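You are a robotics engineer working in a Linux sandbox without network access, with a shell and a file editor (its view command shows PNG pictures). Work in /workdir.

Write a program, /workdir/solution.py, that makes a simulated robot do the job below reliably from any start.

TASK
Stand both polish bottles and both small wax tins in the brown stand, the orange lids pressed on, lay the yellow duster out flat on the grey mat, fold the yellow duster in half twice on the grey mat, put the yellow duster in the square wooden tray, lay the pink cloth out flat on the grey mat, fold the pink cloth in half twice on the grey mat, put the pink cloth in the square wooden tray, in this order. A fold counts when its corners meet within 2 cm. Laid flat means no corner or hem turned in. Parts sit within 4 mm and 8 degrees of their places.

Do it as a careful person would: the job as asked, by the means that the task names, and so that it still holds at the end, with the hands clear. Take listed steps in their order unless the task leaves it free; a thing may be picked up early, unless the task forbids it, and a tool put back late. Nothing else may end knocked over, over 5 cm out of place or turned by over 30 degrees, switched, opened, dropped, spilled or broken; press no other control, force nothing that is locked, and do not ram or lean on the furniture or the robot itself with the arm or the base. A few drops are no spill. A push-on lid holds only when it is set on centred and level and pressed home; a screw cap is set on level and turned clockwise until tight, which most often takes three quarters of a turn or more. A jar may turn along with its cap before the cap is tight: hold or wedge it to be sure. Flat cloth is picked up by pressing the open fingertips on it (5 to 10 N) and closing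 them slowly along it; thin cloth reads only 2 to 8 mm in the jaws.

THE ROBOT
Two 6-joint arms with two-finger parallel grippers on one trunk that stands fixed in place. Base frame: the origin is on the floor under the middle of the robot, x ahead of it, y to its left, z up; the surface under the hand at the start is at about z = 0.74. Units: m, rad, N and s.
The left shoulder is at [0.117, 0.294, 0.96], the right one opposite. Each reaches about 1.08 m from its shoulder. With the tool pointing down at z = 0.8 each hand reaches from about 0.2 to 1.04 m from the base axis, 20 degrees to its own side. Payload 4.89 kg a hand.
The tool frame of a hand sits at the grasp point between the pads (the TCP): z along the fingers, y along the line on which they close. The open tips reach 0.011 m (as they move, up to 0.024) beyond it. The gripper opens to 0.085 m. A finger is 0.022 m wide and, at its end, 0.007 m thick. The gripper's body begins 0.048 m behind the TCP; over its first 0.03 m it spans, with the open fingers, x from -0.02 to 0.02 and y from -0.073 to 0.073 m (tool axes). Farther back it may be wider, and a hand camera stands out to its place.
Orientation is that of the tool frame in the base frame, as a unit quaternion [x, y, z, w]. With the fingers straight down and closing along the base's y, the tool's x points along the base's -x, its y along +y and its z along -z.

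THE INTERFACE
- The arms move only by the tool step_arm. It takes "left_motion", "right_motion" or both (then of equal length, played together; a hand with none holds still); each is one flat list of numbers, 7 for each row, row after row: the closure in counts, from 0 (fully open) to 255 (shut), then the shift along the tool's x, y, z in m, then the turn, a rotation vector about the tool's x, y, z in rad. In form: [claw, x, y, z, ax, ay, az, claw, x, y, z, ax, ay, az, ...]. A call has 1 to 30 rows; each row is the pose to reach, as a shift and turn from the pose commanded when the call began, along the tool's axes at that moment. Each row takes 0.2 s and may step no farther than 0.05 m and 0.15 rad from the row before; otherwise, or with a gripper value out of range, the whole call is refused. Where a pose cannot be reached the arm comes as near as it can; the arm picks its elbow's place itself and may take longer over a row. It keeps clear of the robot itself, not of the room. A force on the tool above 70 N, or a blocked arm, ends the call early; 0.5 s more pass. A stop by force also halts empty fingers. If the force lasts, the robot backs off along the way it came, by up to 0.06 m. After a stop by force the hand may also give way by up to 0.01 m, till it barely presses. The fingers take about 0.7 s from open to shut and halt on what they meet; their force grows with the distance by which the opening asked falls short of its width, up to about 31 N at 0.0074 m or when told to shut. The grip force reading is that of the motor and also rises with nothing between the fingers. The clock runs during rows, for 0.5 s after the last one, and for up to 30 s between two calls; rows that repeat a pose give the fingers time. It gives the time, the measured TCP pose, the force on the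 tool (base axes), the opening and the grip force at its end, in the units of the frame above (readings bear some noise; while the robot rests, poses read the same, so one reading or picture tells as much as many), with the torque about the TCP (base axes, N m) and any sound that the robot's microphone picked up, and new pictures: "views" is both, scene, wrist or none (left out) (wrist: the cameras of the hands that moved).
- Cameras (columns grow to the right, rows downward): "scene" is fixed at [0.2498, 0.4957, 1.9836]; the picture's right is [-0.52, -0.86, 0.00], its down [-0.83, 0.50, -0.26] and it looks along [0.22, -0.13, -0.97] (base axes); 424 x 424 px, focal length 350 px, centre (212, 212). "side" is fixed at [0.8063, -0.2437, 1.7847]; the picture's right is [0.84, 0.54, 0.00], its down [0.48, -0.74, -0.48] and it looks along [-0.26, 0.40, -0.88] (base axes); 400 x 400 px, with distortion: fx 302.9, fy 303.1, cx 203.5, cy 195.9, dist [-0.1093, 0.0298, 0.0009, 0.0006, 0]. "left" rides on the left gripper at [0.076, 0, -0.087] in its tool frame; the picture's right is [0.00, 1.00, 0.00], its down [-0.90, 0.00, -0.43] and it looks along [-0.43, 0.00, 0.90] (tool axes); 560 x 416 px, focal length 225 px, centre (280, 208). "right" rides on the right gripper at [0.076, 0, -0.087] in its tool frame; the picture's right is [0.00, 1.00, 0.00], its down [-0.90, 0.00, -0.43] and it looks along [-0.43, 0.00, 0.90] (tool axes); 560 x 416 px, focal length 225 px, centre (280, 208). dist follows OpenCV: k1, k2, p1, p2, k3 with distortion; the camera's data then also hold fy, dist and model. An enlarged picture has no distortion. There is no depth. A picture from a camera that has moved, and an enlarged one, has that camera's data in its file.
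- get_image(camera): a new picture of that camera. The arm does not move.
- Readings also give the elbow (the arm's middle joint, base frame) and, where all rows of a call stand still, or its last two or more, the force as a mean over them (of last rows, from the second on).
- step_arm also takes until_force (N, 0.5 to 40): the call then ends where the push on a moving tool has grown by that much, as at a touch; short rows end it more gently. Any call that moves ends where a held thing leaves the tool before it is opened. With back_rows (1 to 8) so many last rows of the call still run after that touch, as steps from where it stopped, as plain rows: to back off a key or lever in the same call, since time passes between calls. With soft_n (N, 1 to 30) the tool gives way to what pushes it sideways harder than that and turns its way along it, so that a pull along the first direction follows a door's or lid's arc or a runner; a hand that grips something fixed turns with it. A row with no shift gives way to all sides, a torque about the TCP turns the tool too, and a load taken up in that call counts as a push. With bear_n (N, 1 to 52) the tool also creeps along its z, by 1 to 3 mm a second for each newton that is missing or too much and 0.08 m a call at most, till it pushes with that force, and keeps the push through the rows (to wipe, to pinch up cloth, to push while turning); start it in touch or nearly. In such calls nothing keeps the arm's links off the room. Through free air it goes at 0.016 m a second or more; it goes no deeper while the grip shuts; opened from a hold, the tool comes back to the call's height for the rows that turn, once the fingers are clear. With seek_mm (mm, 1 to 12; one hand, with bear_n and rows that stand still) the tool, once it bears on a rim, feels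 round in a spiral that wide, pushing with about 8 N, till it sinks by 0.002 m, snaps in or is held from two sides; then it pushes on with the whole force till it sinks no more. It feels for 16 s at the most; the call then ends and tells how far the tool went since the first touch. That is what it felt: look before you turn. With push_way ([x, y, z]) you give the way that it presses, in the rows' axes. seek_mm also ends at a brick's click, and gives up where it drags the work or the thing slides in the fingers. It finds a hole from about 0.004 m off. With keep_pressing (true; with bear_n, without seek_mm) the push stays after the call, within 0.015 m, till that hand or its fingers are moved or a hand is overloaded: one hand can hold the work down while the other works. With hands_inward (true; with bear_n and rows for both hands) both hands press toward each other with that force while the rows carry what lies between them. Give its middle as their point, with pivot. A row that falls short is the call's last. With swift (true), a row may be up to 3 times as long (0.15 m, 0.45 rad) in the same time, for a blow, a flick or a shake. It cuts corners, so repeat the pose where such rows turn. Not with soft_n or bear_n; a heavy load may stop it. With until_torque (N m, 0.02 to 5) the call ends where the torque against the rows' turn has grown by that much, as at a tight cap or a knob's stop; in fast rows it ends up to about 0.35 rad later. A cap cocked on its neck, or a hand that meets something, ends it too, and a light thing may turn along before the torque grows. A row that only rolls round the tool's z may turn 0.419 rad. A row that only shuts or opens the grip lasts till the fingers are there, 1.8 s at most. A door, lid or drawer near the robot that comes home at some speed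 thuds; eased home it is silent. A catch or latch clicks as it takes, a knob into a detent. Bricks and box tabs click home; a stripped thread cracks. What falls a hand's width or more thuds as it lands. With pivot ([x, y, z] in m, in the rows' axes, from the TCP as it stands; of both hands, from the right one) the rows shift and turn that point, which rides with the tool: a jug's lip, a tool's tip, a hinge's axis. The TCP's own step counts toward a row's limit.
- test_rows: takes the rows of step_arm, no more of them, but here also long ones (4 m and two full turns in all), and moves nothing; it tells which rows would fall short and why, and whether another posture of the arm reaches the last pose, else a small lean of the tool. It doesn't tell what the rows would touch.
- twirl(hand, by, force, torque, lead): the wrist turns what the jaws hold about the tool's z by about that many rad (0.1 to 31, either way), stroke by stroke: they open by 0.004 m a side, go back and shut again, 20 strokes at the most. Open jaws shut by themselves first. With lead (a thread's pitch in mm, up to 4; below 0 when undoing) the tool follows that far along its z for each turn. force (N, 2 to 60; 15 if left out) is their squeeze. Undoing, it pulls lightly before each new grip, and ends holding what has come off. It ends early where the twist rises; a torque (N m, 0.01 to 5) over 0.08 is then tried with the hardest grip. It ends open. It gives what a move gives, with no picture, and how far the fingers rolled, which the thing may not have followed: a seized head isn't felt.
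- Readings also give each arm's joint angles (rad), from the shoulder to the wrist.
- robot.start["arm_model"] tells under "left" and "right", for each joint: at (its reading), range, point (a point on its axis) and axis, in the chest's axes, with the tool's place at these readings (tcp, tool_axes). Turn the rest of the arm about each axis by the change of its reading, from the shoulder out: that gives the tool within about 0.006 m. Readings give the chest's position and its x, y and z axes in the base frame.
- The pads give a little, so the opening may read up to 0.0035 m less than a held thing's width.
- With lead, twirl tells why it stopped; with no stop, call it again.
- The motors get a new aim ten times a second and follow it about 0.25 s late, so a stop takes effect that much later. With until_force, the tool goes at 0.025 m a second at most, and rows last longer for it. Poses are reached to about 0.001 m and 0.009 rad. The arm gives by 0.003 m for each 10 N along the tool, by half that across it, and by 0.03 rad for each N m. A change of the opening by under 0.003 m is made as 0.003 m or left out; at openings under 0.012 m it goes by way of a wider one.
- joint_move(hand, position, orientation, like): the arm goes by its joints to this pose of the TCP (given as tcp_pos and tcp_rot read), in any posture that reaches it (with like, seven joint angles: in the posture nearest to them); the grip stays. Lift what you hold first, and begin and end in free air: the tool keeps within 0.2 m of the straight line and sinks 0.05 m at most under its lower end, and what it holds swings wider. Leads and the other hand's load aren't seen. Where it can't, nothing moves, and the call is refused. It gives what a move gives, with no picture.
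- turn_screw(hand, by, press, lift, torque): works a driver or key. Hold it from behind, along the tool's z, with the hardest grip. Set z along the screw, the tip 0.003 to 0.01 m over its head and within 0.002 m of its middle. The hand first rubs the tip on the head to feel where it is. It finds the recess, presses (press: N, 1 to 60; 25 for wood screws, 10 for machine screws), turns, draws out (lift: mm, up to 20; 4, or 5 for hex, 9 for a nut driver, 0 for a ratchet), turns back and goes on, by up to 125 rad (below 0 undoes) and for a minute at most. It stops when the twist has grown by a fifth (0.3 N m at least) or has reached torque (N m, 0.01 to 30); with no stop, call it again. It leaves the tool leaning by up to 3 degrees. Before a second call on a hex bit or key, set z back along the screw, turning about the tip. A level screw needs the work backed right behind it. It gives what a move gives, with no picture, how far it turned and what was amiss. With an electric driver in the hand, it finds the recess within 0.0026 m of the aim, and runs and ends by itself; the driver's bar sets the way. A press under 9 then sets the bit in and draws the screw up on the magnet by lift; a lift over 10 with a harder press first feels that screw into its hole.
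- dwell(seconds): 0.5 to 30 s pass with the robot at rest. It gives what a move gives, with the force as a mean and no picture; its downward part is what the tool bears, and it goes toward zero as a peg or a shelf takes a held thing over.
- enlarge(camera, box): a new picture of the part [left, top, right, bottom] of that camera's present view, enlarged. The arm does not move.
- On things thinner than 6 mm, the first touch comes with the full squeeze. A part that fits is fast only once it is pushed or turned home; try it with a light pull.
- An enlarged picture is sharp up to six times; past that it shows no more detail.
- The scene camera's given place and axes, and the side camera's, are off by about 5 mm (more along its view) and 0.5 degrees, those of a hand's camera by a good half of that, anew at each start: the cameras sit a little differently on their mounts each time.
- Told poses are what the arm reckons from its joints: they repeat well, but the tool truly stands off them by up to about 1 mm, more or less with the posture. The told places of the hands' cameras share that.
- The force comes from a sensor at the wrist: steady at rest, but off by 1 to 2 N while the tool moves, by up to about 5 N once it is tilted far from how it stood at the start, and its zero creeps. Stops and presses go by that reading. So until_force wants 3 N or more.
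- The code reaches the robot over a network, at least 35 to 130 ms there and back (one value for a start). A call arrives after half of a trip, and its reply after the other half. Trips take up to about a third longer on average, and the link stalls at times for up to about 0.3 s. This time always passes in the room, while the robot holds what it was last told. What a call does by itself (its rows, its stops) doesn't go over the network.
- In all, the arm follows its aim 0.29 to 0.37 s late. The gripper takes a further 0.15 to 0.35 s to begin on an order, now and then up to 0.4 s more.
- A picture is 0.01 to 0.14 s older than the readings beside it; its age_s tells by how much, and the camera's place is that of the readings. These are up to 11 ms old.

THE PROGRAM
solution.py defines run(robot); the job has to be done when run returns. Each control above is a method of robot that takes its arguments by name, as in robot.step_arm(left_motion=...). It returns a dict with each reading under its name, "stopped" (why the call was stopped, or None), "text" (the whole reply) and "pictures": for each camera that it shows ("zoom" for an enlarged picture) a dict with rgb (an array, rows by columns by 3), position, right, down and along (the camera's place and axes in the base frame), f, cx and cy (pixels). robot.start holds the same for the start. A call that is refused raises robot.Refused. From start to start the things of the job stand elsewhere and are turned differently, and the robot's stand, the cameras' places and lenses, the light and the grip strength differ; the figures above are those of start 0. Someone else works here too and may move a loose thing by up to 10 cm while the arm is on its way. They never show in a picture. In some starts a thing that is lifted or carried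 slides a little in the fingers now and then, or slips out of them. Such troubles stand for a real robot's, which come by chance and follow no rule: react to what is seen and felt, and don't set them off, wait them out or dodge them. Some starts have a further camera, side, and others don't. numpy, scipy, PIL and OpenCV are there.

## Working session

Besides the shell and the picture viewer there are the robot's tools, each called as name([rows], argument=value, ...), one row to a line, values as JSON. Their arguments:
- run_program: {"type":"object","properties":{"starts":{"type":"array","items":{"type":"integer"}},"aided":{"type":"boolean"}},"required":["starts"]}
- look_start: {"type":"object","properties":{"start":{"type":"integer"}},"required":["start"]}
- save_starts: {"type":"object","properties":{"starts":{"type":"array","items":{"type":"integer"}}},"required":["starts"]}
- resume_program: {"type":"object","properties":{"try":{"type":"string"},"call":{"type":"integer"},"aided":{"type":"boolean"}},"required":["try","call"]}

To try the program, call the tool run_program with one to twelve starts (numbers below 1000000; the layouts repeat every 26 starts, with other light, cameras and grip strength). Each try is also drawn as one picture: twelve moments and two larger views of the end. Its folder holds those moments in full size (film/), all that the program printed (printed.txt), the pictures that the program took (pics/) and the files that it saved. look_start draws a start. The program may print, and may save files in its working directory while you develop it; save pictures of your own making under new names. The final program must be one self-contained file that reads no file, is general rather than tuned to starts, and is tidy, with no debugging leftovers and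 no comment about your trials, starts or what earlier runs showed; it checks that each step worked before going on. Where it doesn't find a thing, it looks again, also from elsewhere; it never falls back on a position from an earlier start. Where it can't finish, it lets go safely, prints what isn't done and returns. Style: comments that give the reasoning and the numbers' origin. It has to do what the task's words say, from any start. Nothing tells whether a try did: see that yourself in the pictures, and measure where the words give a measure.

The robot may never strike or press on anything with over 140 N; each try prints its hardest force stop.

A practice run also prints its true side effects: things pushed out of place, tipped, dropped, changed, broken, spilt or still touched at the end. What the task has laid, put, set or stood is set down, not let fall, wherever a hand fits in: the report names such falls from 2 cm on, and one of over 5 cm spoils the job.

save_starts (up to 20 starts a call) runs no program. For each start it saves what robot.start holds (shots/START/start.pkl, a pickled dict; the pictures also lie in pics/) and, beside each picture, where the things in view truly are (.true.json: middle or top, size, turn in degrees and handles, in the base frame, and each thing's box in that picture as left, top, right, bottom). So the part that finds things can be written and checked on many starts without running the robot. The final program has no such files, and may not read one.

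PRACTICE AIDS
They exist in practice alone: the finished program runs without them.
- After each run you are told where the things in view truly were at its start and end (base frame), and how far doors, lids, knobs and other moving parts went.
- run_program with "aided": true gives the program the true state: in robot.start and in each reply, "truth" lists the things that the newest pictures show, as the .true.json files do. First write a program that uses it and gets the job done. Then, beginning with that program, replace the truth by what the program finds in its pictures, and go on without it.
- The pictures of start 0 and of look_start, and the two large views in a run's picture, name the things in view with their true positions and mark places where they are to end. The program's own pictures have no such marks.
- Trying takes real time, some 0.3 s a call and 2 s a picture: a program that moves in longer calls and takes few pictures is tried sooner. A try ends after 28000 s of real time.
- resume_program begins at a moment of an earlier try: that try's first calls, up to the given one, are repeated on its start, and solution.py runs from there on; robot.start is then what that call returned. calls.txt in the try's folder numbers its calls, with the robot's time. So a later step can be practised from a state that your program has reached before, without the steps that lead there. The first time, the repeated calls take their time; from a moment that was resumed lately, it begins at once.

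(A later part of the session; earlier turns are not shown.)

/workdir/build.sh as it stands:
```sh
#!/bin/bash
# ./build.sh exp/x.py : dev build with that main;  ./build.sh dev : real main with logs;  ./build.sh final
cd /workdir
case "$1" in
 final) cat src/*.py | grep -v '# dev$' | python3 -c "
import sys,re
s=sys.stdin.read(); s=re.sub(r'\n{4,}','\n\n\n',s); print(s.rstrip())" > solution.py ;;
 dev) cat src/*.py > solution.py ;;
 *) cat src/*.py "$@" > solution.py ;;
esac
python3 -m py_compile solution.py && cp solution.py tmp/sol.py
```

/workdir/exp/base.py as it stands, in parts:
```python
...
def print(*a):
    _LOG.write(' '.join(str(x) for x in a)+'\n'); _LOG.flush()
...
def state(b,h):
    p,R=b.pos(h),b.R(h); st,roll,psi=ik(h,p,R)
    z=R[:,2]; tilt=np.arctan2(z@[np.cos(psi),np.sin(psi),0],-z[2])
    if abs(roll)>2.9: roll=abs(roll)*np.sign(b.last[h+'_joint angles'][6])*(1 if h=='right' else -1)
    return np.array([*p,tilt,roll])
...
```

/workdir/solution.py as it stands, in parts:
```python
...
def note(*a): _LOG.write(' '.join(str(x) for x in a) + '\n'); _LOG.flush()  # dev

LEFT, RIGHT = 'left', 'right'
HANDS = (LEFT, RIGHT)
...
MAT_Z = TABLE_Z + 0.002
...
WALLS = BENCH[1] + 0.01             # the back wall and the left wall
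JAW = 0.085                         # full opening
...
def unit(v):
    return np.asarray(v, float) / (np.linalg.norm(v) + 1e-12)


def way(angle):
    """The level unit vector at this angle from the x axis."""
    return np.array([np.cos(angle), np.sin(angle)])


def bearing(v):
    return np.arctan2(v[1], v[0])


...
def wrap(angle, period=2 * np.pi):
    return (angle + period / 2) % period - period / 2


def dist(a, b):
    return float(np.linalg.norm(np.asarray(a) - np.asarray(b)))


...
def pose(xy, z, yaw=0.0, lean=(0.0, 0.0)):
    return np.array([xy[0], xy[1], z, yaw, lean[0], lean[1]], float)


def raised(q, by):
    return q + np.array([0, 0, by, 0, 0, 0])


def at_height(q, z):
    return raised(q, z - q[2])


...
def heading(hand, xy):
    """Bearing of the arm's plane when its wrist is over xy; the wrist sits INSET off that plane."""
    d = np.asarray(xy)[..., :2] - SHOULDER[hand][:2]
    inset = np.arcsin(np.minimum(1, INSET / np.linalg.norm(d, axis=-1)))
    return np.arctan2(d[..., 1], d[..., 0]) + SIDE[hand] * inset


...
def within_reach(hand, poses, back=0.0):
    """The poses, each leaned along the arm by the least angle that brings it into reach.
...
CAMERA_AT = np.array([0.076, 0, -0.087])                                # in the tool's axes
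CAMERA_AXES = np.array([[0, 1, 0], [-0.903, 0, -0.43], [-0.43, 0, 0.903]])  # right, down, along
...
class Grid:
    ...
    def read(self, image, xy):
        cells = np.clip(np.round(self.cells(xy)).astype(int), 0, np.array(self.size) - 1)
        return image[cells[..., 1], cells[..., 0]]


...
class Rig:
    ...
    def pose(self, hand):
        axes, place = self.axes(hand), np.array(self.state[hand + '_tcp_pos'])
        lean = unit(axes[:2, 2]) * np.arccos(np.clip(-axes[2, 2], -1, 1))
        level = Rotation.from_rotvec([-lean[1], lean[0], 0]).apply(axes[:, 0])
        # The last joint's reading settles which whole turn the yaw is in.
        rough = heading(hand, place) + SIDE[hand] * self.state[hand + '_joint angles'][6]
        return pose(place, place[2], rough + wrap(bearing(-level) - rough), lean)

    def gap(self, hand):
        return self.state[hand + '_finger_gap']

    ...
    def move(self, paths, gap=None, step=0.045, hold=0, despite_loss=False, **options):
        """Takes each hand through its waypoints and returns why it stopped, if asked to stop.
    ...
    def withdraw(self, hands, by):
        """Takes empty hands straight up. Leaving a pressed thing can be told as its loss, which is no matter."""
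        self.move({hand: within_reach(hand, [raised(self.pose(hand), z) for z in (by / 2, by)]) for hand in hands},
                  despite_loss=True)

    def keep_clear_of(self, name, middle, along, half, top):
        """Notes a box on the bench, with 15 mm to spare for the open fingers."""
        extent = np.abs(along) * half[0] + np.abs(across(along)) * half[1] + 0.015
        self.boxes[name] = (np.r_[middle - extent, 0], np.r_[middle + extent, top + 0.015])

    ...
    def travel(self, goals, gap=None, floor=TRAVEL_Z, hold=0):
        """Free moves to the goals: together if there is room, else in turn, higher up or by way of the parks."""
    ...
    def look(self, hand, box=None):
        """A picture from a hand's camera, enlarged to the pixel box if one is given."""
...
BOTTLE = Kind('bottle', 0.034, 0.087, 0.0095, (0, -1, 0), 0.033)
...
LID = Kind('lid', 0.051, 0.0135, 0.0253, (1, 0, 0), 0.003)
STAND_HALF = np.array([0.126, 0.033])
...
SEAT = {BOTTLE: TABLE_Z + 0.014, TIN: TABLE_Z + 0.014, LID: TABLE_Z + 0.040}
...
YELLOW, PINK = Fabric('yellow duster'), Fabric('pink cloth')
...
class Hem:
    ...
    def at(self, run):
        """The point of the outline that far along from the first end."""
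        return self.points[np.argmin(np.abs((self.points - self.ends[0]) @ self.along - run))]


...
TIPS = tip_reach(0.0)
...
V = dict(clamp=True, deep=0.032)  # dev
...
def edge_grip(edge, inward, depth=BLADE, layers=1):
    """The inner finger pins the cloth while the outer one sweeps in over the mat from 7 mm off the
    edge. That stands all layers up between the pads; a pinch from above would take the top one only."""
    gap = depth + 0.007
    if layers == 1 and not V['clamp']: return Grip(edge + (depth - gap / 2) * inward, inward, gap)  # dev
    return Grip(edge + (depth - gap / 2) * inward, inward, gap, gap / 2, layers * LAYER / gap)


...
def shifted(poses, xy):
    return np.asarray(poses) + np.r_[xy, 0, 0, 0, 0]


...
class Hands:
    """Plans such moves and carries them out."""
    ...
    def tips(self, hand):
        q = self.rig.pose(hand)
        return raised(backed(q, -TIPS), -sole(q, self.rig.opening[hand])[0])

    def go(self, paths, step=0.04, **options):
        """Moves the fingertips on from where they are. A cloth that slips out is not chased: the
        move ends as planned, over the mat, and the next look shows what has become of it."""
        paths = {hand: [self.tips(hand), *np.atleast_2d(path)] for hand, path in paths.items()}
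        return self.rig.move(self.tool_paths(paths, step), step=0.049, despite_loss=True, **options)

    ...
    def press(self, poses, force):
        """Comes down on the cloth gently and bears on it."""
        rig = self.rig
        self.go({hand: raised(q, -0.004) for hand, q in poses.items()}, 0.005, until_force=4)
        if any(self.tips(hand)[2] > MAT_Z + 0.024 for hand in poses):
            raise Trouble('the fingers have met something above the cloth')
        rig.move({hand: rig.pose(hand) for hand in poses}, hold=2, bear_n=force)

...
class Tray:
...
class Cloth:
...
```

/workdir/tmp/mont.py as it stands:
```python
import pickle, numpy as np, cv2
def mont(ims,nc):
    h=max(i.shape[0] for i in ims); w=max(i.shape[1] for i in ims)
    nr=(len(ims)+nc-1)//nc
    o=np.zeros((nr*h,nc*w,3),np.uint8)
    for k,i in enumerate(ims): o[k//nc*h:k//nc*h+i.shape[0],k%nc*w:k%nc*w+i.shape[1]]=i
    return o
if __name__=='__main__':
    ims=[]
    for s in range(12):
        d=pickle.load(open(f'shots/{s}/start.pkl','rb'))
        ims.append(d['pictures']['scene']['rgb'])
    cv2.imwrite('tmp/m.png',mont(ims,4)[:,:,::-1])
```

View /workdir/tmp/m.png

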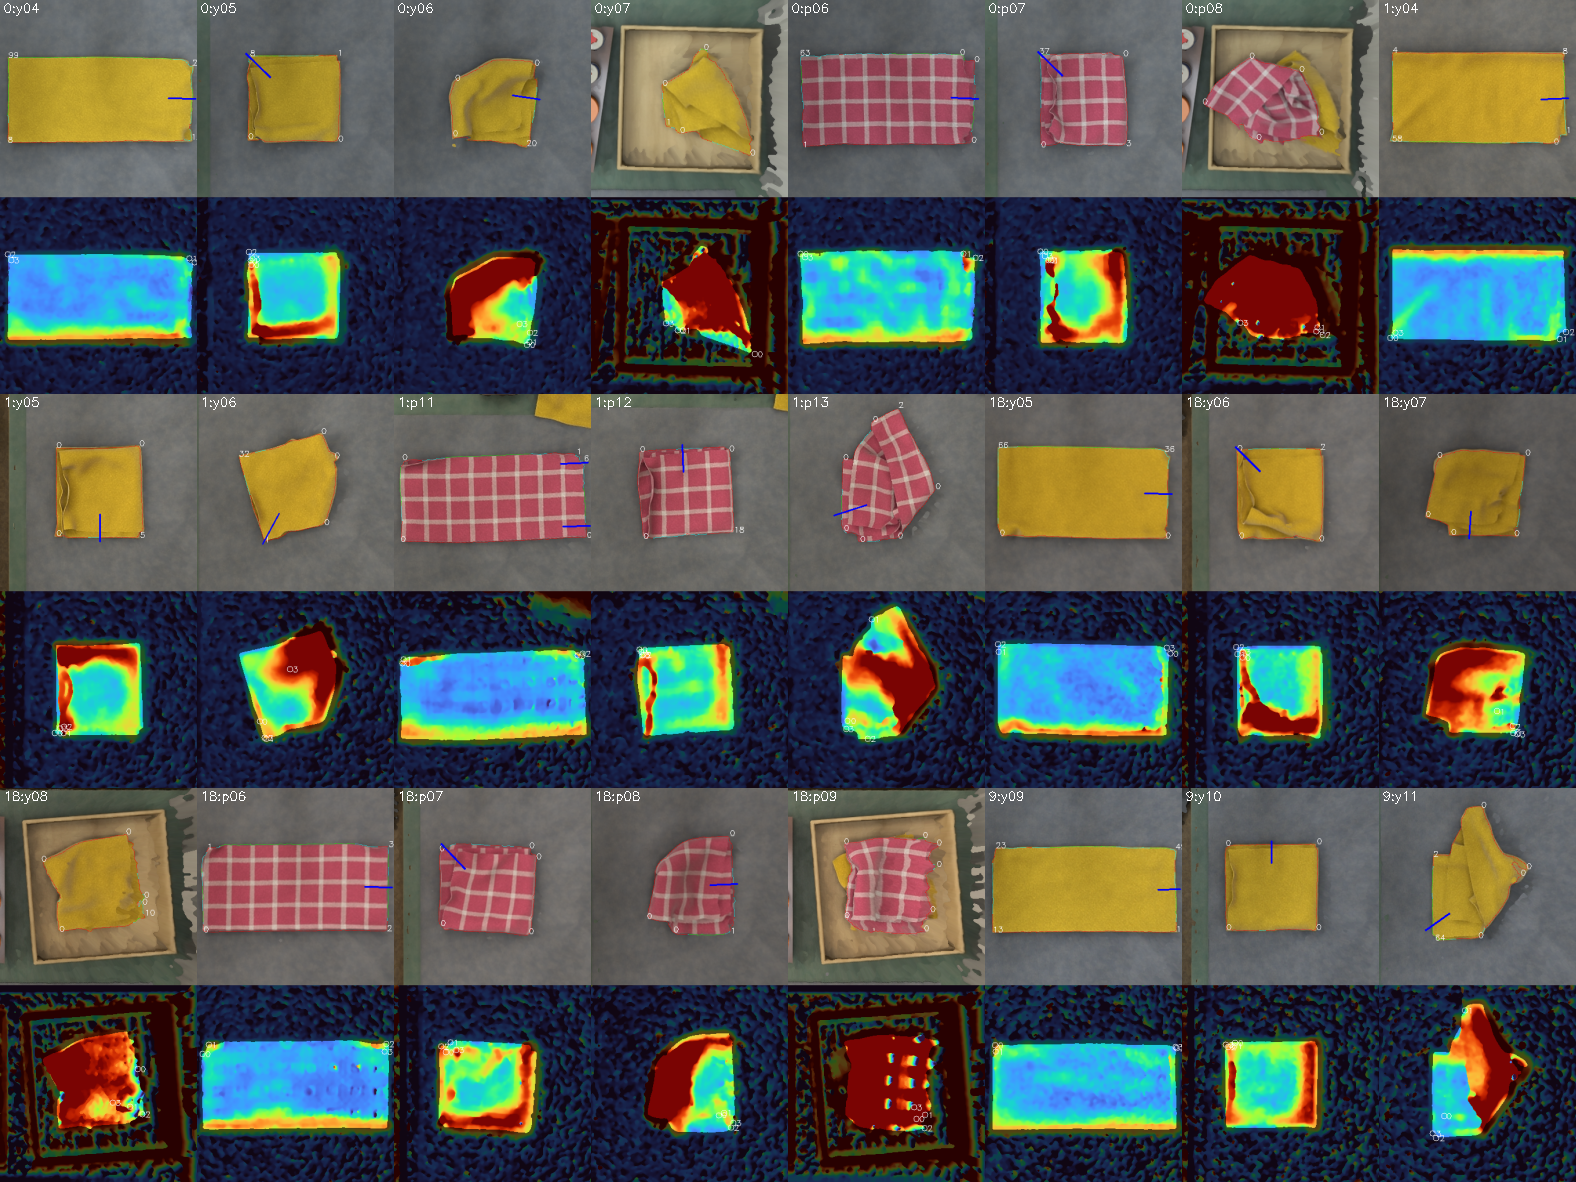

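```bash
cd /workdir; for s in 0 1 3 4 7 9 18; do echo "== $s"; grep -A6 -E '^(FOLD|STOW)' runs/017_start$s/log.txt | grep -E '^(FOLD|STOW)|lifted|laid|ironed|^scan' | sed -e 's/np.float64//g' -e 's/^scan.*open \([0-9.]*\) e1 \([0-9]*\) e2 \([0-9]*\).*/=> e1 \2 e2 \3\n/' -e 's/  *\(lifted\|laid\|ironed\) [0-9.]* / \1 /' | tr '\n' ' ' | sed 's/FOLD/\nFOLD/g;s/STOW/\nSTOW/g'; echo; done
```

```text
== 0

FOLD1 A [0. 1.]  lifted [(0.0025, 24.6), (0.0025, 23.6)]  laid [0.0025, 0.0025] => e1 12 e2 322  
FOLD2 d 0.04 ['left'] [-1.    0.02]  lifted [(0.0059, 11.6)]  laid [0.0059]  ironed [(0.743)] => e1 13 e2 27  
STOW k 0.04 [0.71 0.71] 0.209  lifted [(0.0039, 30.7)]  laid [0.0039]  ironed [(0.7413)] => e1 24 e2 39  
STOW m 0.04 [-1.   -0.03] 0.121  lifted [(0.0031, 30.6)]  laid [0.0031]  ironed [(0.7479)] => e1 131 e2 162  
FOLD1 A [0. 1.]  lifted [(0.0025, 30.7), (0.0025, 26.5)]  laid [0.0025, 0.0025] => e1 26 e2 302  
FOLD2 d 0.04 ['left'] [-1.    0.01]  lifted [(0.0031, 8.2)]  laid [0.0031]  ironed [(0.7433)] => e1 26 e2 33  
STOW k 0.04 [0.69 0.73] 0.21  lifted [(0.0036, 31.1)]  laid [0.0036]  ironed [(0.7527)] => e1 132 e2 144  
== 1

FOLD1 A [-0. -1.]  lifted [(0.0023, 39.9), (0.0023, 36.8)]  laid [0.0023, 0.0023] => e1 16 e2 304  
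FOLD2 d 0.04 ['left'] [-1.   -0.01]  lifted [(0.008, 28.6)]  laid [0.008]  ironed [(0.7439)] => e1 13 e2 26  
STOW m 0.04 [0. 1.] 0.151  lifted [(0.0036, 39.6)]  laid [0.0036]  ironed [(0.7432)] => e1 104 e2 127  
STOW k 0.04 [ 0.69 -0.73] 0.206  lifted [(0.004, 9.0)]  laid [0.004]  ironed [(0.7438)] => e1 110 e2 267  
FOLD1 B [-0.01 -1.  ]  lifted [(0.0023, 15.2), (0.0023, 37.9)]  laid [0.0023, 0.0023]  ironed [(0.7432), (0.7433)] => e1 13 e2 312  
FOLD2 c 0.04 ['left', 'right'] [-1.    0.04]  lifted [(0.0044, 11.2), (0.008, 31.4)]  laid [0.0044, 0.008]  ironed [(0.7433), (0.7439)] => e1 6 e2 12  
STOW m 0.04 [0. 1.] 0.157  lifted [(0.0063, 19.4)]  laid [0.0063]  ironed [(0.7436)] => e1 180 e2 206  
STOW k 0.04 [ 0.69 -0.73] 0.174  lifted [(0.0036, 7.2)]  laid [0.0036]  ironed [(0.7494)] => e1 63 e2 244  
== 3

FOLD1 B [-1.   -0.05]  lifted [(0.0029, 9.0), (0.0029, 8.7)]  laid [0.0029, 0.0029]  ironed [(0.7438), (0.7442)] => e1 25 e2 305  
FOLD2 d 0.04 ['left'] [-0.03 -1.  ]  lifted [(0.0072, 8.7)]  laid [0.0072]  ironed [(0.7436)] => e1 14 e2 17  
STOW k 0.04 [0.71 0.71] 0.207  lifted [(0.0044, 28.8)]  laid [0.0044]  ironed [(0.7422)] => e1 15 e2 19  
STOW m 0.04 [1.   0.08] 0.135  lifted [(0.004, 28.5)]  laid [0.004]  ironed [(0.7498)] => e1 20 e2 30  
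FOLD1 B [-1.   -0.03]  lifted [(0.0023, 14.0), (0.0092, 28.7)]  laid [0.0023, 0.0092]  ironed [(0.744), (0.7441)] => e1 20 e2 310  
FOLD2 d 0.031 ['left'] [ 0.02 -1.  ]  lifted [(0.0023, 28.6)]  laid [0.0023]  ironed [(0.7452)] => e1 182 e2 186  
STOW k 0.031 [0.65 0.76] 0.216  lifted [(0.004, 6.7)]  laid [0.0044]  ironed [(0.754)] => e1 212 e2 230  
== 4

FOLD1 B [-1.    0.02]  lifted [(0.0025, 29.8), (0.0015, 30.0)]  laid [0.0025, 0.0015]  ironed [(0.7435), (0.7444)] => e1 26 e2 308  
FOLD2 d 0.031 ['right'] [ 0.05 -1.  ]  lifted [(0.0025, 30.0)]  laid [0.0025]  ironed [(0.7444)] => e1 140 e2 145  
STOW k 0.031 [0.69 0.73] 0.202  lifted [(0.0036, 6.9)]  laid [0.0036]  ironed [(0.7458)] => e1 158 e2 164  
FOLD1 B [1.   0.04]  lifted [(0.0025, 29.4), (0.0021, 29.7)]  laid [0.0021, 0.0015]  ironed [(0.7414), (0.7425)] => e1 18 e2 293  
FOLD2 d 0.04 ['left'] [ 0.03 -1.  ]  lifted [(0.0047, 29.6)]  laid [0.0047] 
FOLD2 d 0.04 ['right'] [-0.08 -1.  ] 
STOW m 0.04 [ 0.03 -1.  ] 0.122 
== 7

FOLD1 A [0. 1.]  lifted [(0.0023, 20.7), (0.0023, 20.7)]  laid [0.0023, 0.0023] => e1 9 e2 319  
FOLD2 c 0.04 ['left', 'right'] [1.   0.02]  lifted [(0.0035, 28.0), (0.0041, 27.4)]  laid [0.0032, 0.0041]  ironed [(0.7424), (0.7431)] => e1 11 e2 23  
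STOW m 0.04 [0. 1.] 0.148  lifted [(0.0035, 6.2)]  laid [0.0035]  ironed [(0.7416)] => e1 151 e2 194  
STOW k 0.04 [-0.71 -0.71] 0.186  lifted [(0.0032, 9.5)]  laid [0.0032]  ironed [(0.7445)] => e1 95 e2 278  
FOLD1 B [-1.    0.05]  lifted [(0.002, 2.4), (0.0029, 10.1)]  laid [0.002, 0.0029]  ironed [(0.7436), (0.7438)] => e1 23 e2 294  
FOLD2 d 0.031 ['left'] [-0.09 -1.  ]  lifted [(0.0032, 8.5)]  laid [0.0032]  ironed [(0.7453)] => e1 87 e2 87  
STOW k 0.031 [0.71 0.71] 0.21  lifted [(0.0029, 8.8)]  laid [0.0029]  ironed [(0.7495)] => e1 87 e2 287  
== 9

FOLD1 A [0. 1.] 
FOLD2 d 0.031 ['left'] [-1. -0.] 
STOW m 0.031 [0. 1.] 0.154 
STOW k 0.031 [ 0.71 -0.71] 0.199 
FOLD1 B [-1.    0.03] 
FOLD2 c 0.04 ['left', 'right'] [-0.  1.] 
FOLD2 c 0.04 ['left', 'right'] [0.04 1.  ] => e1 25 e2 25  
FOLD2 d 0.04 ['left'] [-0.06 -1.  ] 
STOW k 0.04 [0.71 0.71] 0.166 
== 18

FOLD1 A [0. 1.]  lifted [(0.0023, 32.9), (0.0019, 21.9)]  laid [0.0023, 0.0019] => e1 13 e2 297  
FOLD2 d 0.04 ['left'] [-1.   -0.02]  lifted [(0.0087, 32.3)]  laid [0.0087]  ironed [(0.744)] => e1 12 e2 27  
STOW k 0.04 [0.71 0.71] 0.209  lifted [(0.0046, 10.3)]  laid [0.0049]  ironed [(0.7407)] => e1 38 e2 55  
STOW m 0.04 [0.08 1.  ] 0.154  lifted [(0.0034, 32.7)]  laid [0.0034]  ironed [(0.7484)] => e1 67 e2 79  
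FOLD1 A [0. 1.]  lifted [(0.0023, 27.8), (0.0023, 28.7)]  laid [0.0023, 0.0023] => e1 20 e2 317  
FOLD2 d 0.04 ['left'] [-1.    0.01]  lifted [(0.0027, 32.8)]  laid [0.0027]  ironed [(0.7438)] => e1 23 e2 27  
STOW k 0.04 [0.71 0.71] 0.21  lifted [(0.0049, 7.8)]  laid [0.0049]  ironed [(0.7412)] => e1 12 e2 31  
STOW m 0.04 [ 1.   -0.08] 0.144  lifted [(0.008, 32.7)]  laid [0.008]  ironed [(0.7528)] => e1 34 e2 41  
```

```bash
cd /workdir; cat > tmp/err.py <<'EOF'
import sys,re,glob,numpy as np
np.set_printoptions(precision=0,suppress=True,linewidth=200)
for run in sys.argv[1:]:
  for f in sorted(glob.glob(f'runs/{run}*/log.txt')):
    act=None; prev=None
    for l in open(f):
        if l.startswith(('FOLD','STOW')):
            act=l.strip(); pull=np.array([float(x) for x in re.findall(r'\[\s*(-?[\d.]+)\s+(-?[\d.]+)\s*\]',l)[0]])
        if l.startswith('TROUBLE'): act=None
        if l.startswith('scan') and '[[' in l:
            c=np.array(eval(l[l.index('[['):])); tag=f.split('/')[1]+' '+l.split()[1]+l.split()[2]
            if act:
                F=np.array([[pull[0],pull[1],0],[-pull[1],pull[0],0],[0,0,1]])
                if act.startswith('FOLD1'):
                    p=prev@F.T; order=np.argsort(p[:,0])
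                    pairs=[(0,1),(3,2)] if np.linalg.norm(c[0]-c[1])<np.linalg.norm(c[0]-c[3]) else [(0,3),(1,2)]
                    mid=c.mean(0)
                    s=[]
                    for a,b in pairs:
                        if c[a,2]>c[b,2]: a,b=b,a
                        side=np.sign(((c[a]-mid)@F.T)[1])
                        s.append(((c[b]-c[a])@F.T*[1,side,1]*1000, round((c[a,2]-0.742)*1000)))
                    print(tag,act[:22],'top-bottom (along pull, outward, up), zbot',*s, 'prev z',(prev[:,2]-0.742)*1000, 'side %.0f'%(np.linalg.norm(prev[pairs[0][0]]-prev[pairs[0][1]])*1000))
                elif act.startswith('FOLD2'):
                    p=prev@F.T; order=np.argsort(-p[:,0]); d=(c[order]-c[order[0]]*[1,1,0]-[0,0,0.742])@F.T*1000
                    print(tag,act[:20],'stay',d[0],d[1],'moved',d[2],d[3])
            prev=c; act=None
EOF
python3 tmp/err.py 017 | sort -k3,4 -s | sed 's/array//g; s/top-bottom (along pull, outward, up), zbot//'
```

```text
017_start0 y4 FOLD1 A [0. 1.]  (([7., 9., 1.]), 1) (([-10.,   6.,   0.]), 1) prev z [1. 1. 1. 2.] side 285
017_start0 p6 FOLD1 A [0. 1.]  (([-6.,  8.,  8.]), 2) (([ -7., -21.,  13.]), 5) prev z [ 9. 18.  7.  1.] side 311
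017_start1 y4 FOLD1 A [-0. -1.]  (([-9.,  9.,  3.]), 1) (([12., 11.,  2.]), 2) prev z [3. 1. 1. 1.] side 312
017_start18 y5 FOLD1 A [0. 1.]  (([-10.,  -6.,   0.]), 1) (([-13.,   1.,   0.]), 1) prev z [1. 1. 1. 1.] side 315
017_start18 p6 FOLD1 A [0. 1.]  (([-16., -11.,   6.]), 6) (([-13.,   3.,   7.]), 2) prev z [ 2. 13.  7.  8.] side 287
017_start19 p12 FOLD1 A [1. 0.]  (([0., 9., 4.]), 1) (([-19.,   9.,   1.]), 5) prev z [1. 1. 4. 8.] side 293
017_start2 y10 FOLD1 A [1. 0.]  (([-10.,   4.,   9.]), 8) (([-30.,  -0.,  19.]), 1) prev z [ 9.  7. 11.  1.] side 310
017_start2 p7 FOLD1 A [1. 0.]  (([ 21., -17.,   0.]), 1) (([ 2., -2.,  2.]), 1) prev z [ 1. 19. 11.  1.] side 288
017_start7 y6 FOLD1 A [0. 1.]  (([6., 4., 2.]), 1) (([-9., -0.,  2.]), 1) prev z [5. 1. 8. 1.] side 284
017_start9 y9 FOLD1 A [0. 1.]  (([-11.,   1.,   5.]), 10) (([2., 3., 0.]), 1) prev z [14.  1.  1.  1.] side 287
017_start1 p11 FOLD1 B [-0.01 -1.  ]  (([-7.,  2., 11.]), 10) (([-3., -9.,  9.]), 5) prev z [ 1. 15. 13.  2.] side 274
017_start10 y11 FOLD1 B [ 1.   -0.07]  (([-23.,  -8.,   6.]), 1) (([34., 16.,  5.]), 4) prev z [1. 1. 8. 1.] side 311
017_start10 p13 FOLD1 B [-1.   -0.01]  (([-38., -26.,  10.]), 3) (([32., 43., 22.]), 1) prev z [4. 1. 8. 7.] side 280
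017_start19 y11 FOLD1 B [-0.99  0.11]  (([-17., -13.,  12.]), 11) (([ 11., -19.,  17.]), 1) prev z [15.  4.  1.  1.] side 309
017_start3 y9 FOLD1 B [-1.   -0.05]  (([-14.,   4.,  20.]), 1) (([-9., -0., 14.]), 7) prev z [ 1.  4.  8. 13.] side 287
017_start3 p6 FOLD1 B [-1.   -0.03]  (([-5., -3., 11.]), 1) (([-3., -5., 19.]), 1) prev z [2. 2. 3. 1.] side 296
017_start4 y11 FOLD1 B [-1.    0.02]  (([-24.,  -9.,   0.]), 1) (([-3.,  6.,  0.]), 1) prev z [16.  1.  1. 17.] side 272
017_start4 p11 FOLD1 B [1.   0.04]  (([ 2., 18.,  1.]), 3) (([4., 4., 0.]), 1) prev z [ 4.  1. 10. 14.] side 305
017_start7 p7 FOLD1 B [-1.    0.05]  (([ 2., -2.,  6.]), 8) (([ -8., -10.,  19.]), 1) prev z [ 7.  1.  1. 16.] side 303
017_start9 p11 FOLD1 B [-1.    0.03]  (([-12., -13.,  22.]), 1) (([-8.,  5.,  3.]), 13) prev z [ 1.  1.  4. 14.] side 296
017_start1 p12 FOLD2 c 0.04 ['left' stay [ 0.  0. 10.] [-3. -4.  6.] moved [ -5. -10.  12.] [-7. -9. 13.]
017_start7 y7 FOLD2 c 0.04 ['left' stay [0. 0. 1.] [ -3. -10.   4.] moved [-7.  0. 22.] [-11.   7.  18.]
017_start0 y5 FOLD2 d 0.04 ['left' stay [0. 0. 2.] [ -6. -11.   1.] moved [ -3. -15.  17.] [ -4. -22.  17.]
017_start0 p7 FOLD2 d 0.04 ['left' stay [0. 0. 4.] [-8. -8.  1.] moved [-18. -15.   4.] [-14. -15.  30.]
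017_start1 y5 FOLD2 d 0.04 ['left' stay [0. 0. 5.] [-9.  8.  1.] moved [-15.   0.  24.] [-16.  11.  22.]
017_start10 y12 FOLD2 d 0.04 ['left' stay [0. 0. 3.] [-17. -34.   4.] moved [-11.   7.   6.] [-17.  -5.  31.]
017_start10 p14 FOLD2 d 0.031 ['left stay [0. 0. 2.] [-30.  36.  10.] moved [-67.  59.   7.] [-1. 64.  5.]
017_start18 y6 FOLD2 d 0.04 ['left' stay [0. 0. 1.] [ -2. -12.   1.] moved [-11.  -8.  22.] [-11. -18.  18.]
017_start18 p7 FOLD2 d 0.04 ['left' stay [0. 0. 5.] [-8. 17.  1.] moved [-18.   4.  19.] [ 8. 10. 16.]
017_start19 y12 FOLD2 d 0.031 ['left stay [0. 0. 1.] [-3. -7. 23.] moved [-28.  65.   4.] [-11.   3.  11.]
017_start19 p13 FOLD2 d 0.04 ['left' stay [0. 0. 6.] [-9. 19.  5.] moved [-193.  -28.    1.] [ 6. 10. 23.]
017_start2 y11 FOLD2 d 0.04 ['left' stay [0. 0. 1.] [  1. -31.  15.] moved [-98. -33.  11.] [-18. -24.  18.]
017_start2 p8 FOLD2 d 0.04 ['left' stay [0. 0. 1.] [-18.  22.   1.] moved [ 1.  5. 11.] [-10.   8.  24.]
017_start3 y10 FOLD2 d 0.04 ['left' stay [ 0.  0. 15.] [-1. -8.  3.] moved [-11.  -8.  17.] [ -3. -15.  12.]
017_start3 p7 FOLD2 d 0.031 ['left stay [0. 0. 1.] [-3.  4.  9.] moved [-2. 26.  7.] [-185.   22.   11.]
017_start4 y12 FOLD2 d 0.031 ['righ stay [0. 0. 1.] [-8. 25.  1.] moved [-7.  4. 32.] [-145.   -1.    4.]
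017_start4 p13 FOLD2 d 0.04 ['right stay [0. 0. 3.] [-5. -4.  1.] moved [-9. -2. 32.] [-7. -4. 13.]
017_start7 p8 FOLD2 d 0.031 ['left stay [0. 0. 1.] [-7.  1. 17.] moved [ 5.  3. 16.] [-65.  56.  16.]
017_start9 y10 FOLD2 d 0.031 ['left stay [0. 0. 8.] [ 1. -5.  5.] moved [16. -3. 15.] [12. -7. 15.]
017_start9 p14 FOLD2 d 0.04 ['left' stay [ 0.  0. 18.] [-19. -15.  19.] moved [ 10. -22.  18.] [-53.  -8.  37.]
```

```bash
cd /workdir; grep -E '^scan' runs/017_start1/log.txt | cut -c1-50 | head -6; grep -nE 'enlarge' runs/017_start1/calls.txt | sed -n '30,62p' | cut -c1-90; sed -n 1,5p runs/017_start1/calls.txt | cut -c1-200
```

```text
scan y 1 274.1 377 area 0.0174 open 0.20 e1 165 e2
scan y 2 317.5 504 area 0.0392 open 0.45 e1 209 e2
scan y 3 366.1 621 area 0.0911 open 0.99 e1 294 e2
scan y 4 405.1 717 area 0.0459 open 0.52 e1 16 e2 
scan y 5 439.8 813 area 0.0228 open 0.26 e1 13 e2 
scan y 6 479.7 918 area 0.0218 open 0.25 e1 104 e2
105:105 168.7 s enlarge
107:107 172.4 s enlarge
109:109 174.9 s enlarge
111:111 177.2 s enlarge
114:114 181.0 s enlarge
116:116 184.9 s enlarge
122:122 196.4 s enlarge
124:124 199.1 s enlarge
130:130 210.4 s enlarge
132:132 213.1 s enlarge
134:134 216.8 s enlarge
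136:136 220.5 s enlarge
138:138 222.8 s enlarge
141:141 226.5 s enlarge
143:143 230.2 s enlarge
149:149 241.9 s enlarge
151:151 244.6 s enlarge
157:157 256.3 s enlarge
159:159 260.4 s enlarge
164:164 267.9 s enlarge
166:166 270.0 s enlarge
168:168 272.1 s enlarge
170:170 274.2 s enlarge
183:183 311.3 s enlarge
185:185 313.4 s enlarge
187:187 315.5 s enlarge
189:189 317.6 s enlarge
204:204 360.0 s enlarge
206:206 362.1 s enlarge
208:208 364.2 s enlarge
210:210 366.3 s enlarge
217:217 384.1 s enlarge
219:219 389.6 s enlarge
1 1.8 s step_arm
2 4.7 s step_arm
3 4.8 s get_image
4 7.4 s step_arm
5 7.5 s get_image
```

```bash
cd /workdir; grep -E ' 40[3-9]\.[0-9] s' runs/017_start1/calls.txt; cat > exp/lab.py <<'EOF'


class Lab:
    """Experiments from a resumed state, with one hand watching from the side."""
    def __init__(self, robot, pkl, fabric, place):
        self.rig = rig = Rig(robot)
        rig.mount, rig.grey, rig.mat = pickle.loads(pkl)
        rig.corner = rig.mat + WALLS
        for h in HANDS: rig.opening[h] = min(JAW, rig.gap(h))
        st = rig.mat + [-0.015, -0.411]
        rig.keep_clear_of('stand', st, way(np.pi / 2), STAND_HALF, SEAT[LID] + LID.height)
        rig.keep_clear_of('bottles', st + [0, -0.07], way(np.pi / 2), (0.05, 0.02), SEAT[BOTTLE] + BOTTLE.height)
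        self.hands = Hands(rig); self.tray = Tray(rig)
        self.c = Cloth(rig, self.hands, self.tray, fabric); self.c.place = np.array(place)
        self.n = 0; self.eye = None

    def watch(self, hand, xy, d, far=0.2):
        self.eye, self.at = hand, np.r_[xy, MAT_Z + 0.02]
        psi = heading(hand, xy - far * d)
        q = pose(xy - far * d, 0.80, psi + wrap(bearing(d) - psi), 0.35 * d)
        try:
            self.rig.travel({hand: q}, JAW, floor=0.86)
        except Trouble as e:
            note('no watch', e)

    def snap(self, tag, half=0.07, at=None):
        rig, h = self.rig, self.eye
        if h is None: return
        axes = rig.axes(h)
        local = ((self.at if at is None else at) - rig.state[h + '_tcp_pos'] - axes @ CAMERA_AT) @ (axes @ CAMERA_AXES.T)
        u, v = 225 * local[:2] / local[2] + [280, 208]; r = 225 * half / local[2]
        box = [max(u - r, 0), max(v - 0.6 * r, 0), min(u + r, 559), min(v + 0.6 * r, 415)]
        im = rig.look(h, box).rgb[:, :, ::-1].copy()
        t = next((t for t in rig.truth or [] if t['name'] == self.c.fabric.name), None)
        cv2.putText(im, tag, (5, 20), 0, 0.7, (255, 255, 255), 2)
        cv2.imwrite('snap_%02d.png' % self.n, im); self.n += 1
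        c = t and np.array(t['own_corners'])
        note('snap', tag, rig.state['time'], [round(rig.gap(x), 4) for x in HANDS if x != h], t and ((c - c[0] * [1, 1, 0] - [0, 0, MAT_Z]) * 1000).round().astype(int).tolist())

    def pinch(self, hand, grip, yaw, force=6, snaps=True):
        rig, hands = self.rig, self.hands
        q = pose(grip.xy, MAT_Z, yaw, grip.tilt * grip.inward)
        rig.travel({hand: within_reach(hand, raised(q, 0.06), TIPS)}, grip.gap, floor=0.86)
        hands.go({hand: raised(q, 0.035)})
        hands.press({hand: q}, force)
        if snaps: self.snap('pressed')
        shares = np.linspace(0, 1, int(grip.gap / 0.004) + 1)[1:]
        base = rig.pose(hand)
        for part in np.array_split(shares, 2 if snaps else 1):
            rig.move({hand: [np.r_[shifted(at_height(base, rig.pose(hand)[2]), t * (grip.held - grip.xy)), (1 - t) * grip.gap] for t in part]}, bear_n=force)
            if snaps: self.snap('closing')
        hands.go({hand: [raised(hands.tips(hand), z) for z in (0.004, 0.008, 0.012, 0.025)]})
        self.snap('lifted')

    def release(self, hand, pull, gap=0.014, back=0.045):
        rig, hands = self.rig, self.hands
        self.snap('laid')
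        rig.move({hand: raised(rig.pose(hand), 0.004)}, gap, despite_loss=True)
        self.snap('opened')
        q = rig.pose(hand)
        rig.move({hand: [shifted(raised(q, 0.004), back * pull), shifted(raised(q, 0.03), (back + 0.02) * pull)]}, step=0.008, despite_loss=True)
        self.snap('gone')
        rig.withdraw([hand], 0.08)
        self.snap('later')
EOF
cat > tmp/mkd.py <<'EOF'
"""mkd.py run_dir exp/x.py : builds solution.py from src + lab + rig data + x"""
import sys,subprocess,pickle,base64
raw=open(f'runs/{sys.argv[1]}/rig.pkl','rb').read()
open('tmp/rigdata.py','w').write('\nimport base64\nPKL = base64.b64decode(%r)\n'%base64.b64encode(raw))
subprocess.run(['./build.sh','exp/lab.py','tmp/rigdata.py',sys.argv[2]])
EOF
cat > exp/d1.py <<'EOF'


def run(robot):
    L = Lab(robot, PKL, YELLOW, (0.68, 0.13)); rig, hands, c = L.rig, L.hands, L.c
    V.update(clamp=True)
    scan = c.scan()
    hem = min(scan.hems, key=lambda h: h.inward[0]); far = max(scan.hems, key=lambda h: h.inward[0])
    deep, tilt, run = 0.04, 0.8, 0.055
    # hem runs anticlockwise: its second end is the free corner at +y
    grip = edge_grip(hem.at(hem.length - run), hem.inward, deep, 2)
    target = far.at(run) + (deep - 0.003) * far.inward
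    pull = unit(target - grip.held)
    L.watch(LEFT, grip.xy, way(-np.pi / 2))
    yaw = wrap(bearing(grip.inward) - np.pi / 2, np.pi) % np.pi
    L.pinch(RIGHT, grip, yaw)
    L.watch(LEFT, (target + grip.held) / 2, way(-np.pi / 2), 0.25)
    here, d = grip.held, dist(grip.held, target)
    path = [pose(here + t * (target - here), MAT_Z + z * d + 0.015, yaw, -tilt * k * pull) for t, z, k in ((0.15, 0.17, 0), (0.42, 0.40, 0.1), (0.58, 0.38, 0.3), (0.9, 0.1, 0.9))]
    hands.go({RIGHT: path[:2]}, 0.03); L.snap('top', 0.16, L.at + [0, 0, 0.04])
    hands.go({RIGHT: path[2:] + [pose(target, MAT_Z + 0.009, yaw, -tilt * pull)]}, 0.03); L.snap('down', 0.16, L.at + [0, 0, 0.04])
    L.watch(LEFT, target + 0.02 * pull, way(-np.pi / 2))
    L.release(RIGHT, pull)
    c.place = scan.middle + 0.07 * pull
    scan = c.scan()
EOF
python3 tmp/mkd.py 017_start1 exp/d1.py
```

```text
227 403.0 s step_arm
228 403.1 s enlarge
229 405.1 s step_arm
230 405.2 s enlarge
231 409.3 s step_arm
```

resume_program(try="017_start1", call=230, aided=true)

```text
start 1: the program crashed; ended at 407 s after 1 calls; force stops 0; side effects: none; picture: runs/018_start1/film.png
truly, at the start (base frame, m): small wax tin middle [0.49, -0.154, 0.758], turned -113.0 degrees; polish bottle middle [0.591, -0.221, 0.783], turned 154.0 degrees; small wax tin middle [0.478, -0.073, 0.758], turned -165.0 degrees; polish bottle middle [0.575, -0.33, 0.783], turned -5.0 degrees; orange tin lid middle [0.567, -0.112, 0.747], turned -169.0 degrees; orange tin lid middle [0.643, -0.133, 0.747], turned -80.0 degrees; yellow duster middle [0.531, 0.687, 0.758], its own corners [[0.51, 0.57, 0.741], [0.57, 0.651, 0.741], [0.497, 0.799, 0.749], [0.545, 0.599, 0.75]], 20% lying open; grey mat top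 [0.755, 0.205, 0.742], turned -90.0 degrees; cloth tray top [0.936, -0.217, 0.747], turned -91.0 degrees; pink cloth middle [0.806, 0.578, 0.761], its own corners [[0.834, 0.679, 0.741], [0.806, 0.602, 0.741], [0.798, 0.528, 0.781], [0.788, 0.659, 0.742]], 24% lying open; brown polish stand middle [0.74, -0.206, 0.755], turned -90.0 degrees
truly, at the end (base frame, m): small wax tin middle [0.741, -0.184, 0.772], turned -114.0 degrees; polish bottle middle [0.74, -0.247, 0.797], turned 156.0 degrees; small wax tin middle [0.741, -0.115, 0.772], turned -164.0 degrees; polish bottle middle [0.74, -0.306, 0.797], turned -8.0 degrees; orange tin lid middle [0.741, -0.115, 0.786], turned -171.0 degrees; orange tin lid middle [0.741, -0.183, 0.787], turned -16.0 degrees; yellow duster middle [0.678, 0.157, 0.745], its own corners [[0.526, 0.234, 0.746], [0.819, 0.236, 0.744], [0.83, 0.224, 0.746], [0.535, 0.225, 0.743]], 52% lying open; grey mat top [0.755, 0.205, 0.742], turned -90.0 degrees; cloth tray top [0.936, -0.217, 0.747], turned -91.0 degrees; pink cloth middle [0.806, 0.578, 0.761], its own corners [[0.834, 0.679, 0.741], [0.806, 0.602, 0.741], [0.798, 0.528, 0.781], [0.788, 0.659, 0.742]], 24% lying open; brown polish stand middle [0.74, -0.206, 0.755], turned -90.0 degrees; orange t-shirt middle [0.705, -0.544, 0.752], its own corners (two of the hem, then the upper outer ends) [[0.511, -0.541, 0.745], [0.507, -0.554, 0.765], [0.659, -0.626, 0.759], [0.654, -0.464, 0.759]], the middle of its top edge [0.815, -0.558, 0.759], 37% lying open; square wooden tray middle [0.936, -0.217, 0.757], turned -91.0 degrees
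Traceback (most recent call last):
  File "solution.py", line 1959, in run
    scan = c.scan()
  File "solution.py", line 1605, in scan
    views.append(rig.look_at(hand, self.place, 0.22))
                 ~~~~~~~~~~~^^^^^^^^^^^^^^^^^^^^^^^^
  File "solution.py", line 586, in look_at
    told = self.robot.start['pictures'][hand] if 'pictures' in self.robot.start else self.look(hand).picture
           ~~~~~~~~~~~~~~~~~~~~~~~~~~~~^^^^^^
KeyError: 'left'
```

```bash
cd /workdir; d=$(ls -d runs/018*); echo $d; cut -c1-220 $d/log.txt; cat > tmp/sn.py <<'EOF'
"""sn.py run ncols width : snaps and scans of a lab run -> tmp/m.png"""
import sys,glob,cv2,numpy as np
sys.path.insert(0,'tmp')
from mont import mont
nc,w=int(sys.argv[2]),int(sys.argv[3]); ims=[]; h=int(w*0.6)
for r in sys.argv[1].split(','):
    d=glob.glob(f'runs/{r}*')[0]
    ims+=[cv2.resize(cv2.imread(f),(w,h),interpolation=cv2.INTER_AREA) for f in sorted(glob.glob(d+'/snap_*.png'))]
    for f in sorted(glob.glob(d+'/scan_*.png'))[int(sys.argv[4]) if len(sys.argv)>4 else 1:]:
        im=cv2.imread(f); n=im.shape[1]; c=130
        im=np.hstack([im[c:n-c,c:n-c],im[n+c:2*n-c,c:n-c]]); im=cv2.resize(im,(w,w//2)); ims.append(np.vstack([im,np.zeros((h-w//2,w,3),'u1')]))
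cv2.imwrite('tmp/m.png',mont(ims,nc))
EOF
python3 tmp/sn.py 018 4 380
```

```text
runs/018_start1Traceback (most recent call last):
  File "/workdir/tmp/sn.py", line 12, in <module>
    cv2.imwrite('tmp/m.png',mont(ims,nc))
                            ~~~~^^^^^^^^
  File "/workdir/tmp/mont.py", line 3, in mont
    h=max(i.shape[0] for i in ims); w=max(i.shape[1] for i in ims)
ValueError: max() iterable argument is empty
```

View /workdir/tmp/m.png

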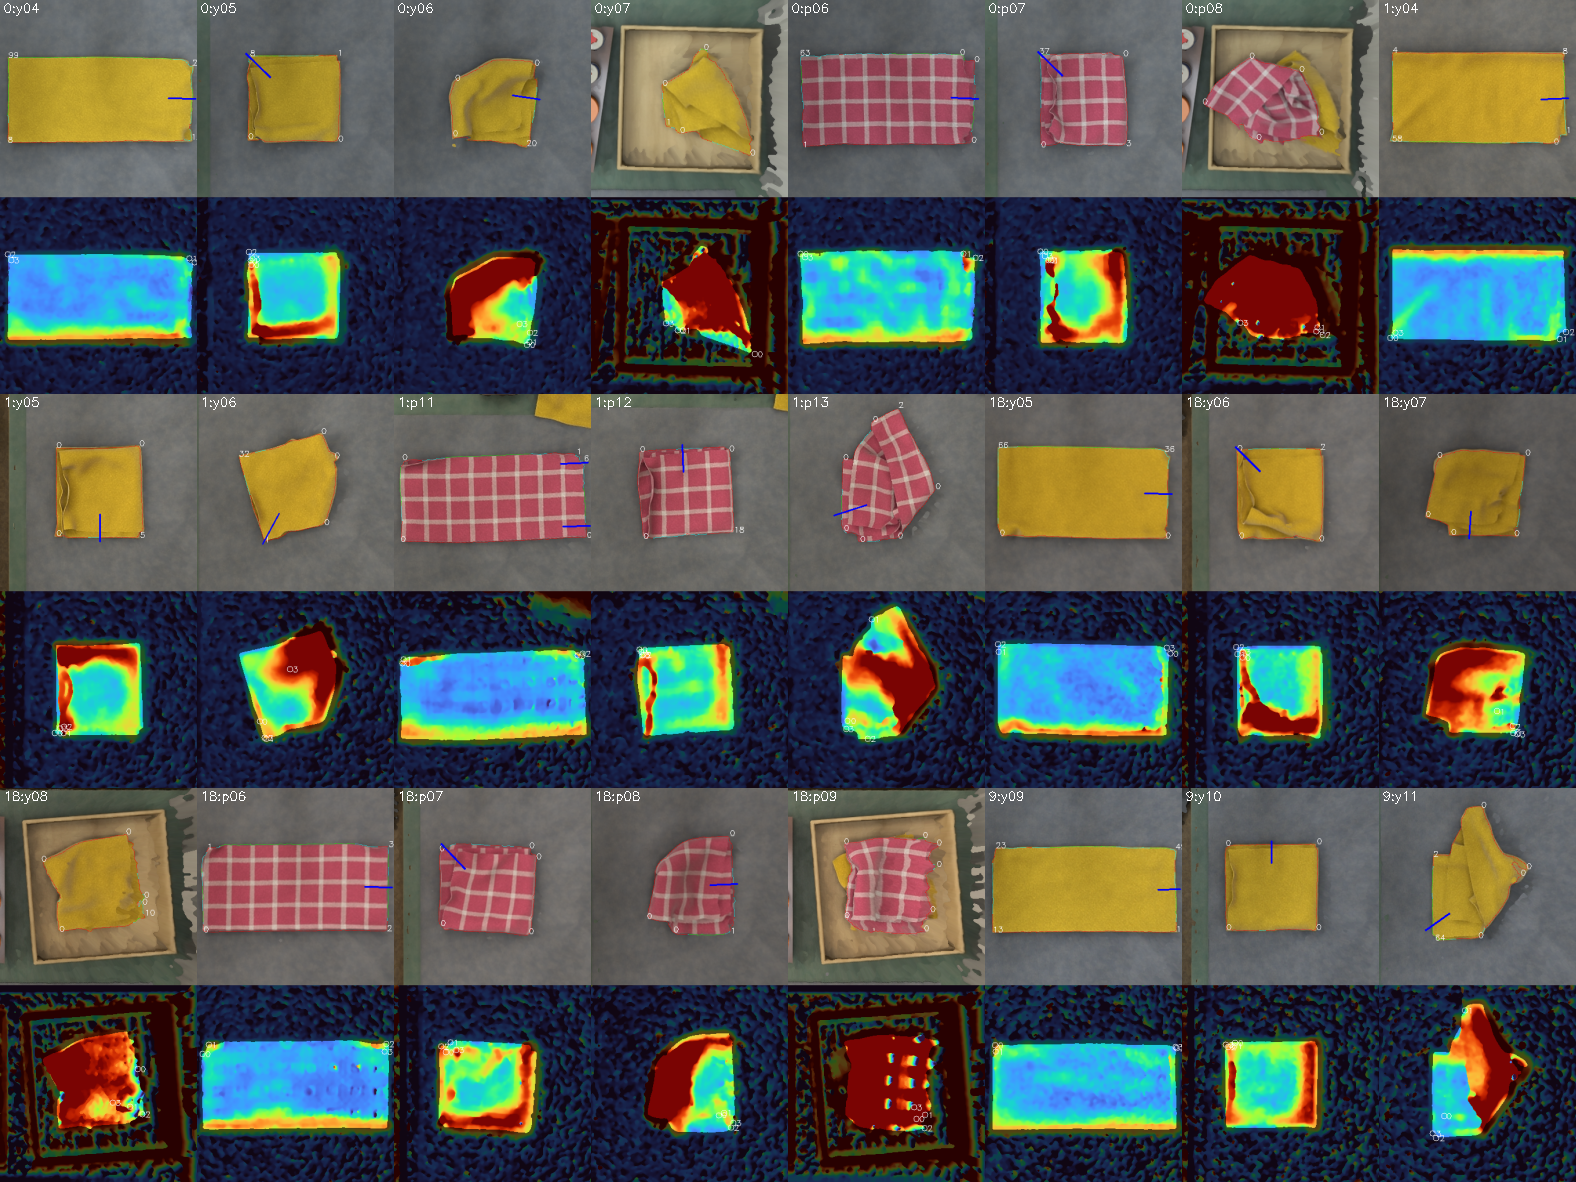

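```bash
cd /workdir; python3 - <<'EOF'
p='src/30_rig.py'; s=open(p).read()
s=s.replace("""        told = self.robot.start['pictures'][hand] if 'pictures' in self.robot.start else self.look(hand).picture
""","""        if hand not in self.robot.start.setdefault('pictures', {}): self.robot.start['pictures'][hand] = self.look(hand).picture  # dev
        told = self.robot.start['pictures'][hand]
""")
open(p,'w').write(s)
EOF
python3 tmp/mkd.py 017_start1 exp/d1.py
```

```text
(no output)
```

resume_program(try="017_start1", call=230, aided=true)

```text
start 1: the program ran to its end; ended at 465 s after 43 calls; force stops 0; side effects: none; picture: runs/019_start1/film.png
truly, at the start (base frame, m): small wax tin middle [0.49, -0.154, 0.758], turned -113.0 degrees; polish bottle middle [0.591, -0.221, 0.783], turned 154.0 degrees; small wax tin middle [0.478, -0.073, 0.758], turned -165.0 degrees; polish bottle middle [0.575, -0.33, 0.783], turned -5.0 degrees; orange tin lid middle [0.567, -0.112, 0.747], turned -169.0 degrees; orange tin lid middle [0.643, -0.133, 0.747], turned -80.0 degrees; yellow duster middle [0.531, 0.687, 0.758], its own corners [[0.51, 0.57, 0.741], [0.57, 0.651, 0.741], [0.497, 0.799, 0.749], [0.545, 0.599, 0.75]], 20% lying open; grey mat top [0.755, 0.205, 0.742], turned -90.0 degrees; cloth tray top [0.936, -0.217, 0.747], turned -91.0 degrees; pink cloth middle [0.806, 0.578, 0.761], its own corners [[0.834, 0.679, 0.741], [0.806, 0.602, 0.741], [0.798, 0.528, 0.781], [0.788, 0.659, 0.742]], 24% lying open; brown polish stand middle [0.74, -0.206, 0.755], turned -90.0 degrees
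truly, at the end (base frame, m): small wax tin middle [0.741, -0.184, 0.772], turned -114.0 degrees; polish bottle middle [0.74, -0.247, 0.797], turned 156.0 degrees; small wax tin middle [0.741, -0.115, 0.772], turned -164.0 degrees; polish bottle middle [0.74, -0.306, 0.797], turned -8.0 degrees; orange tin lid middle [0.741, -0.115, 0.786], turned -171.0 degrees; orange tin lid middle [0.741, -0.183, 0.787], turned -16.0 degrees; yellow duster middle [0.686, 0.158, 0.745], its own corners [[0.536, 0.237, 0.746], [0.823, 0.237, 0.744], [0.835, 0.225, 0.747], [0.546, 0.228, 0.743]], 51% lying open; grey mat top [0.755, 0.205, 0.742], turned -90.0 degrees; cloth tray top [0.936, -0.217, 0.747], turned -91.0 degrees; pink cloth middle [0.806, 0.578, 0.761], its own corners [[0.834, 0.679, 0.741], [0.806, 0.602, 0.741], [0.798, 0.528, 0.781], [0.788, 0.659, 0.742]], 24% lying open; brown polish stand middle [0.74, -0.206, 0.755], turned -90.0 degrees; orange t-shirt middle [0.705, -0.544, 0.752], its own corners (two of the hem, then the upper outer ends) [[0.511, -0.541, 0.745], [0.507, -0.554, 0.765], [0.659, -0.626, 0.759], [0.654, -0.464, 0.759]], the middle of its top edge [0.815, -0.558, 0.759], 37% lying open; square wooden tray middle [0.936, -0.217, 0.757], turned -91.0 degrees
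```

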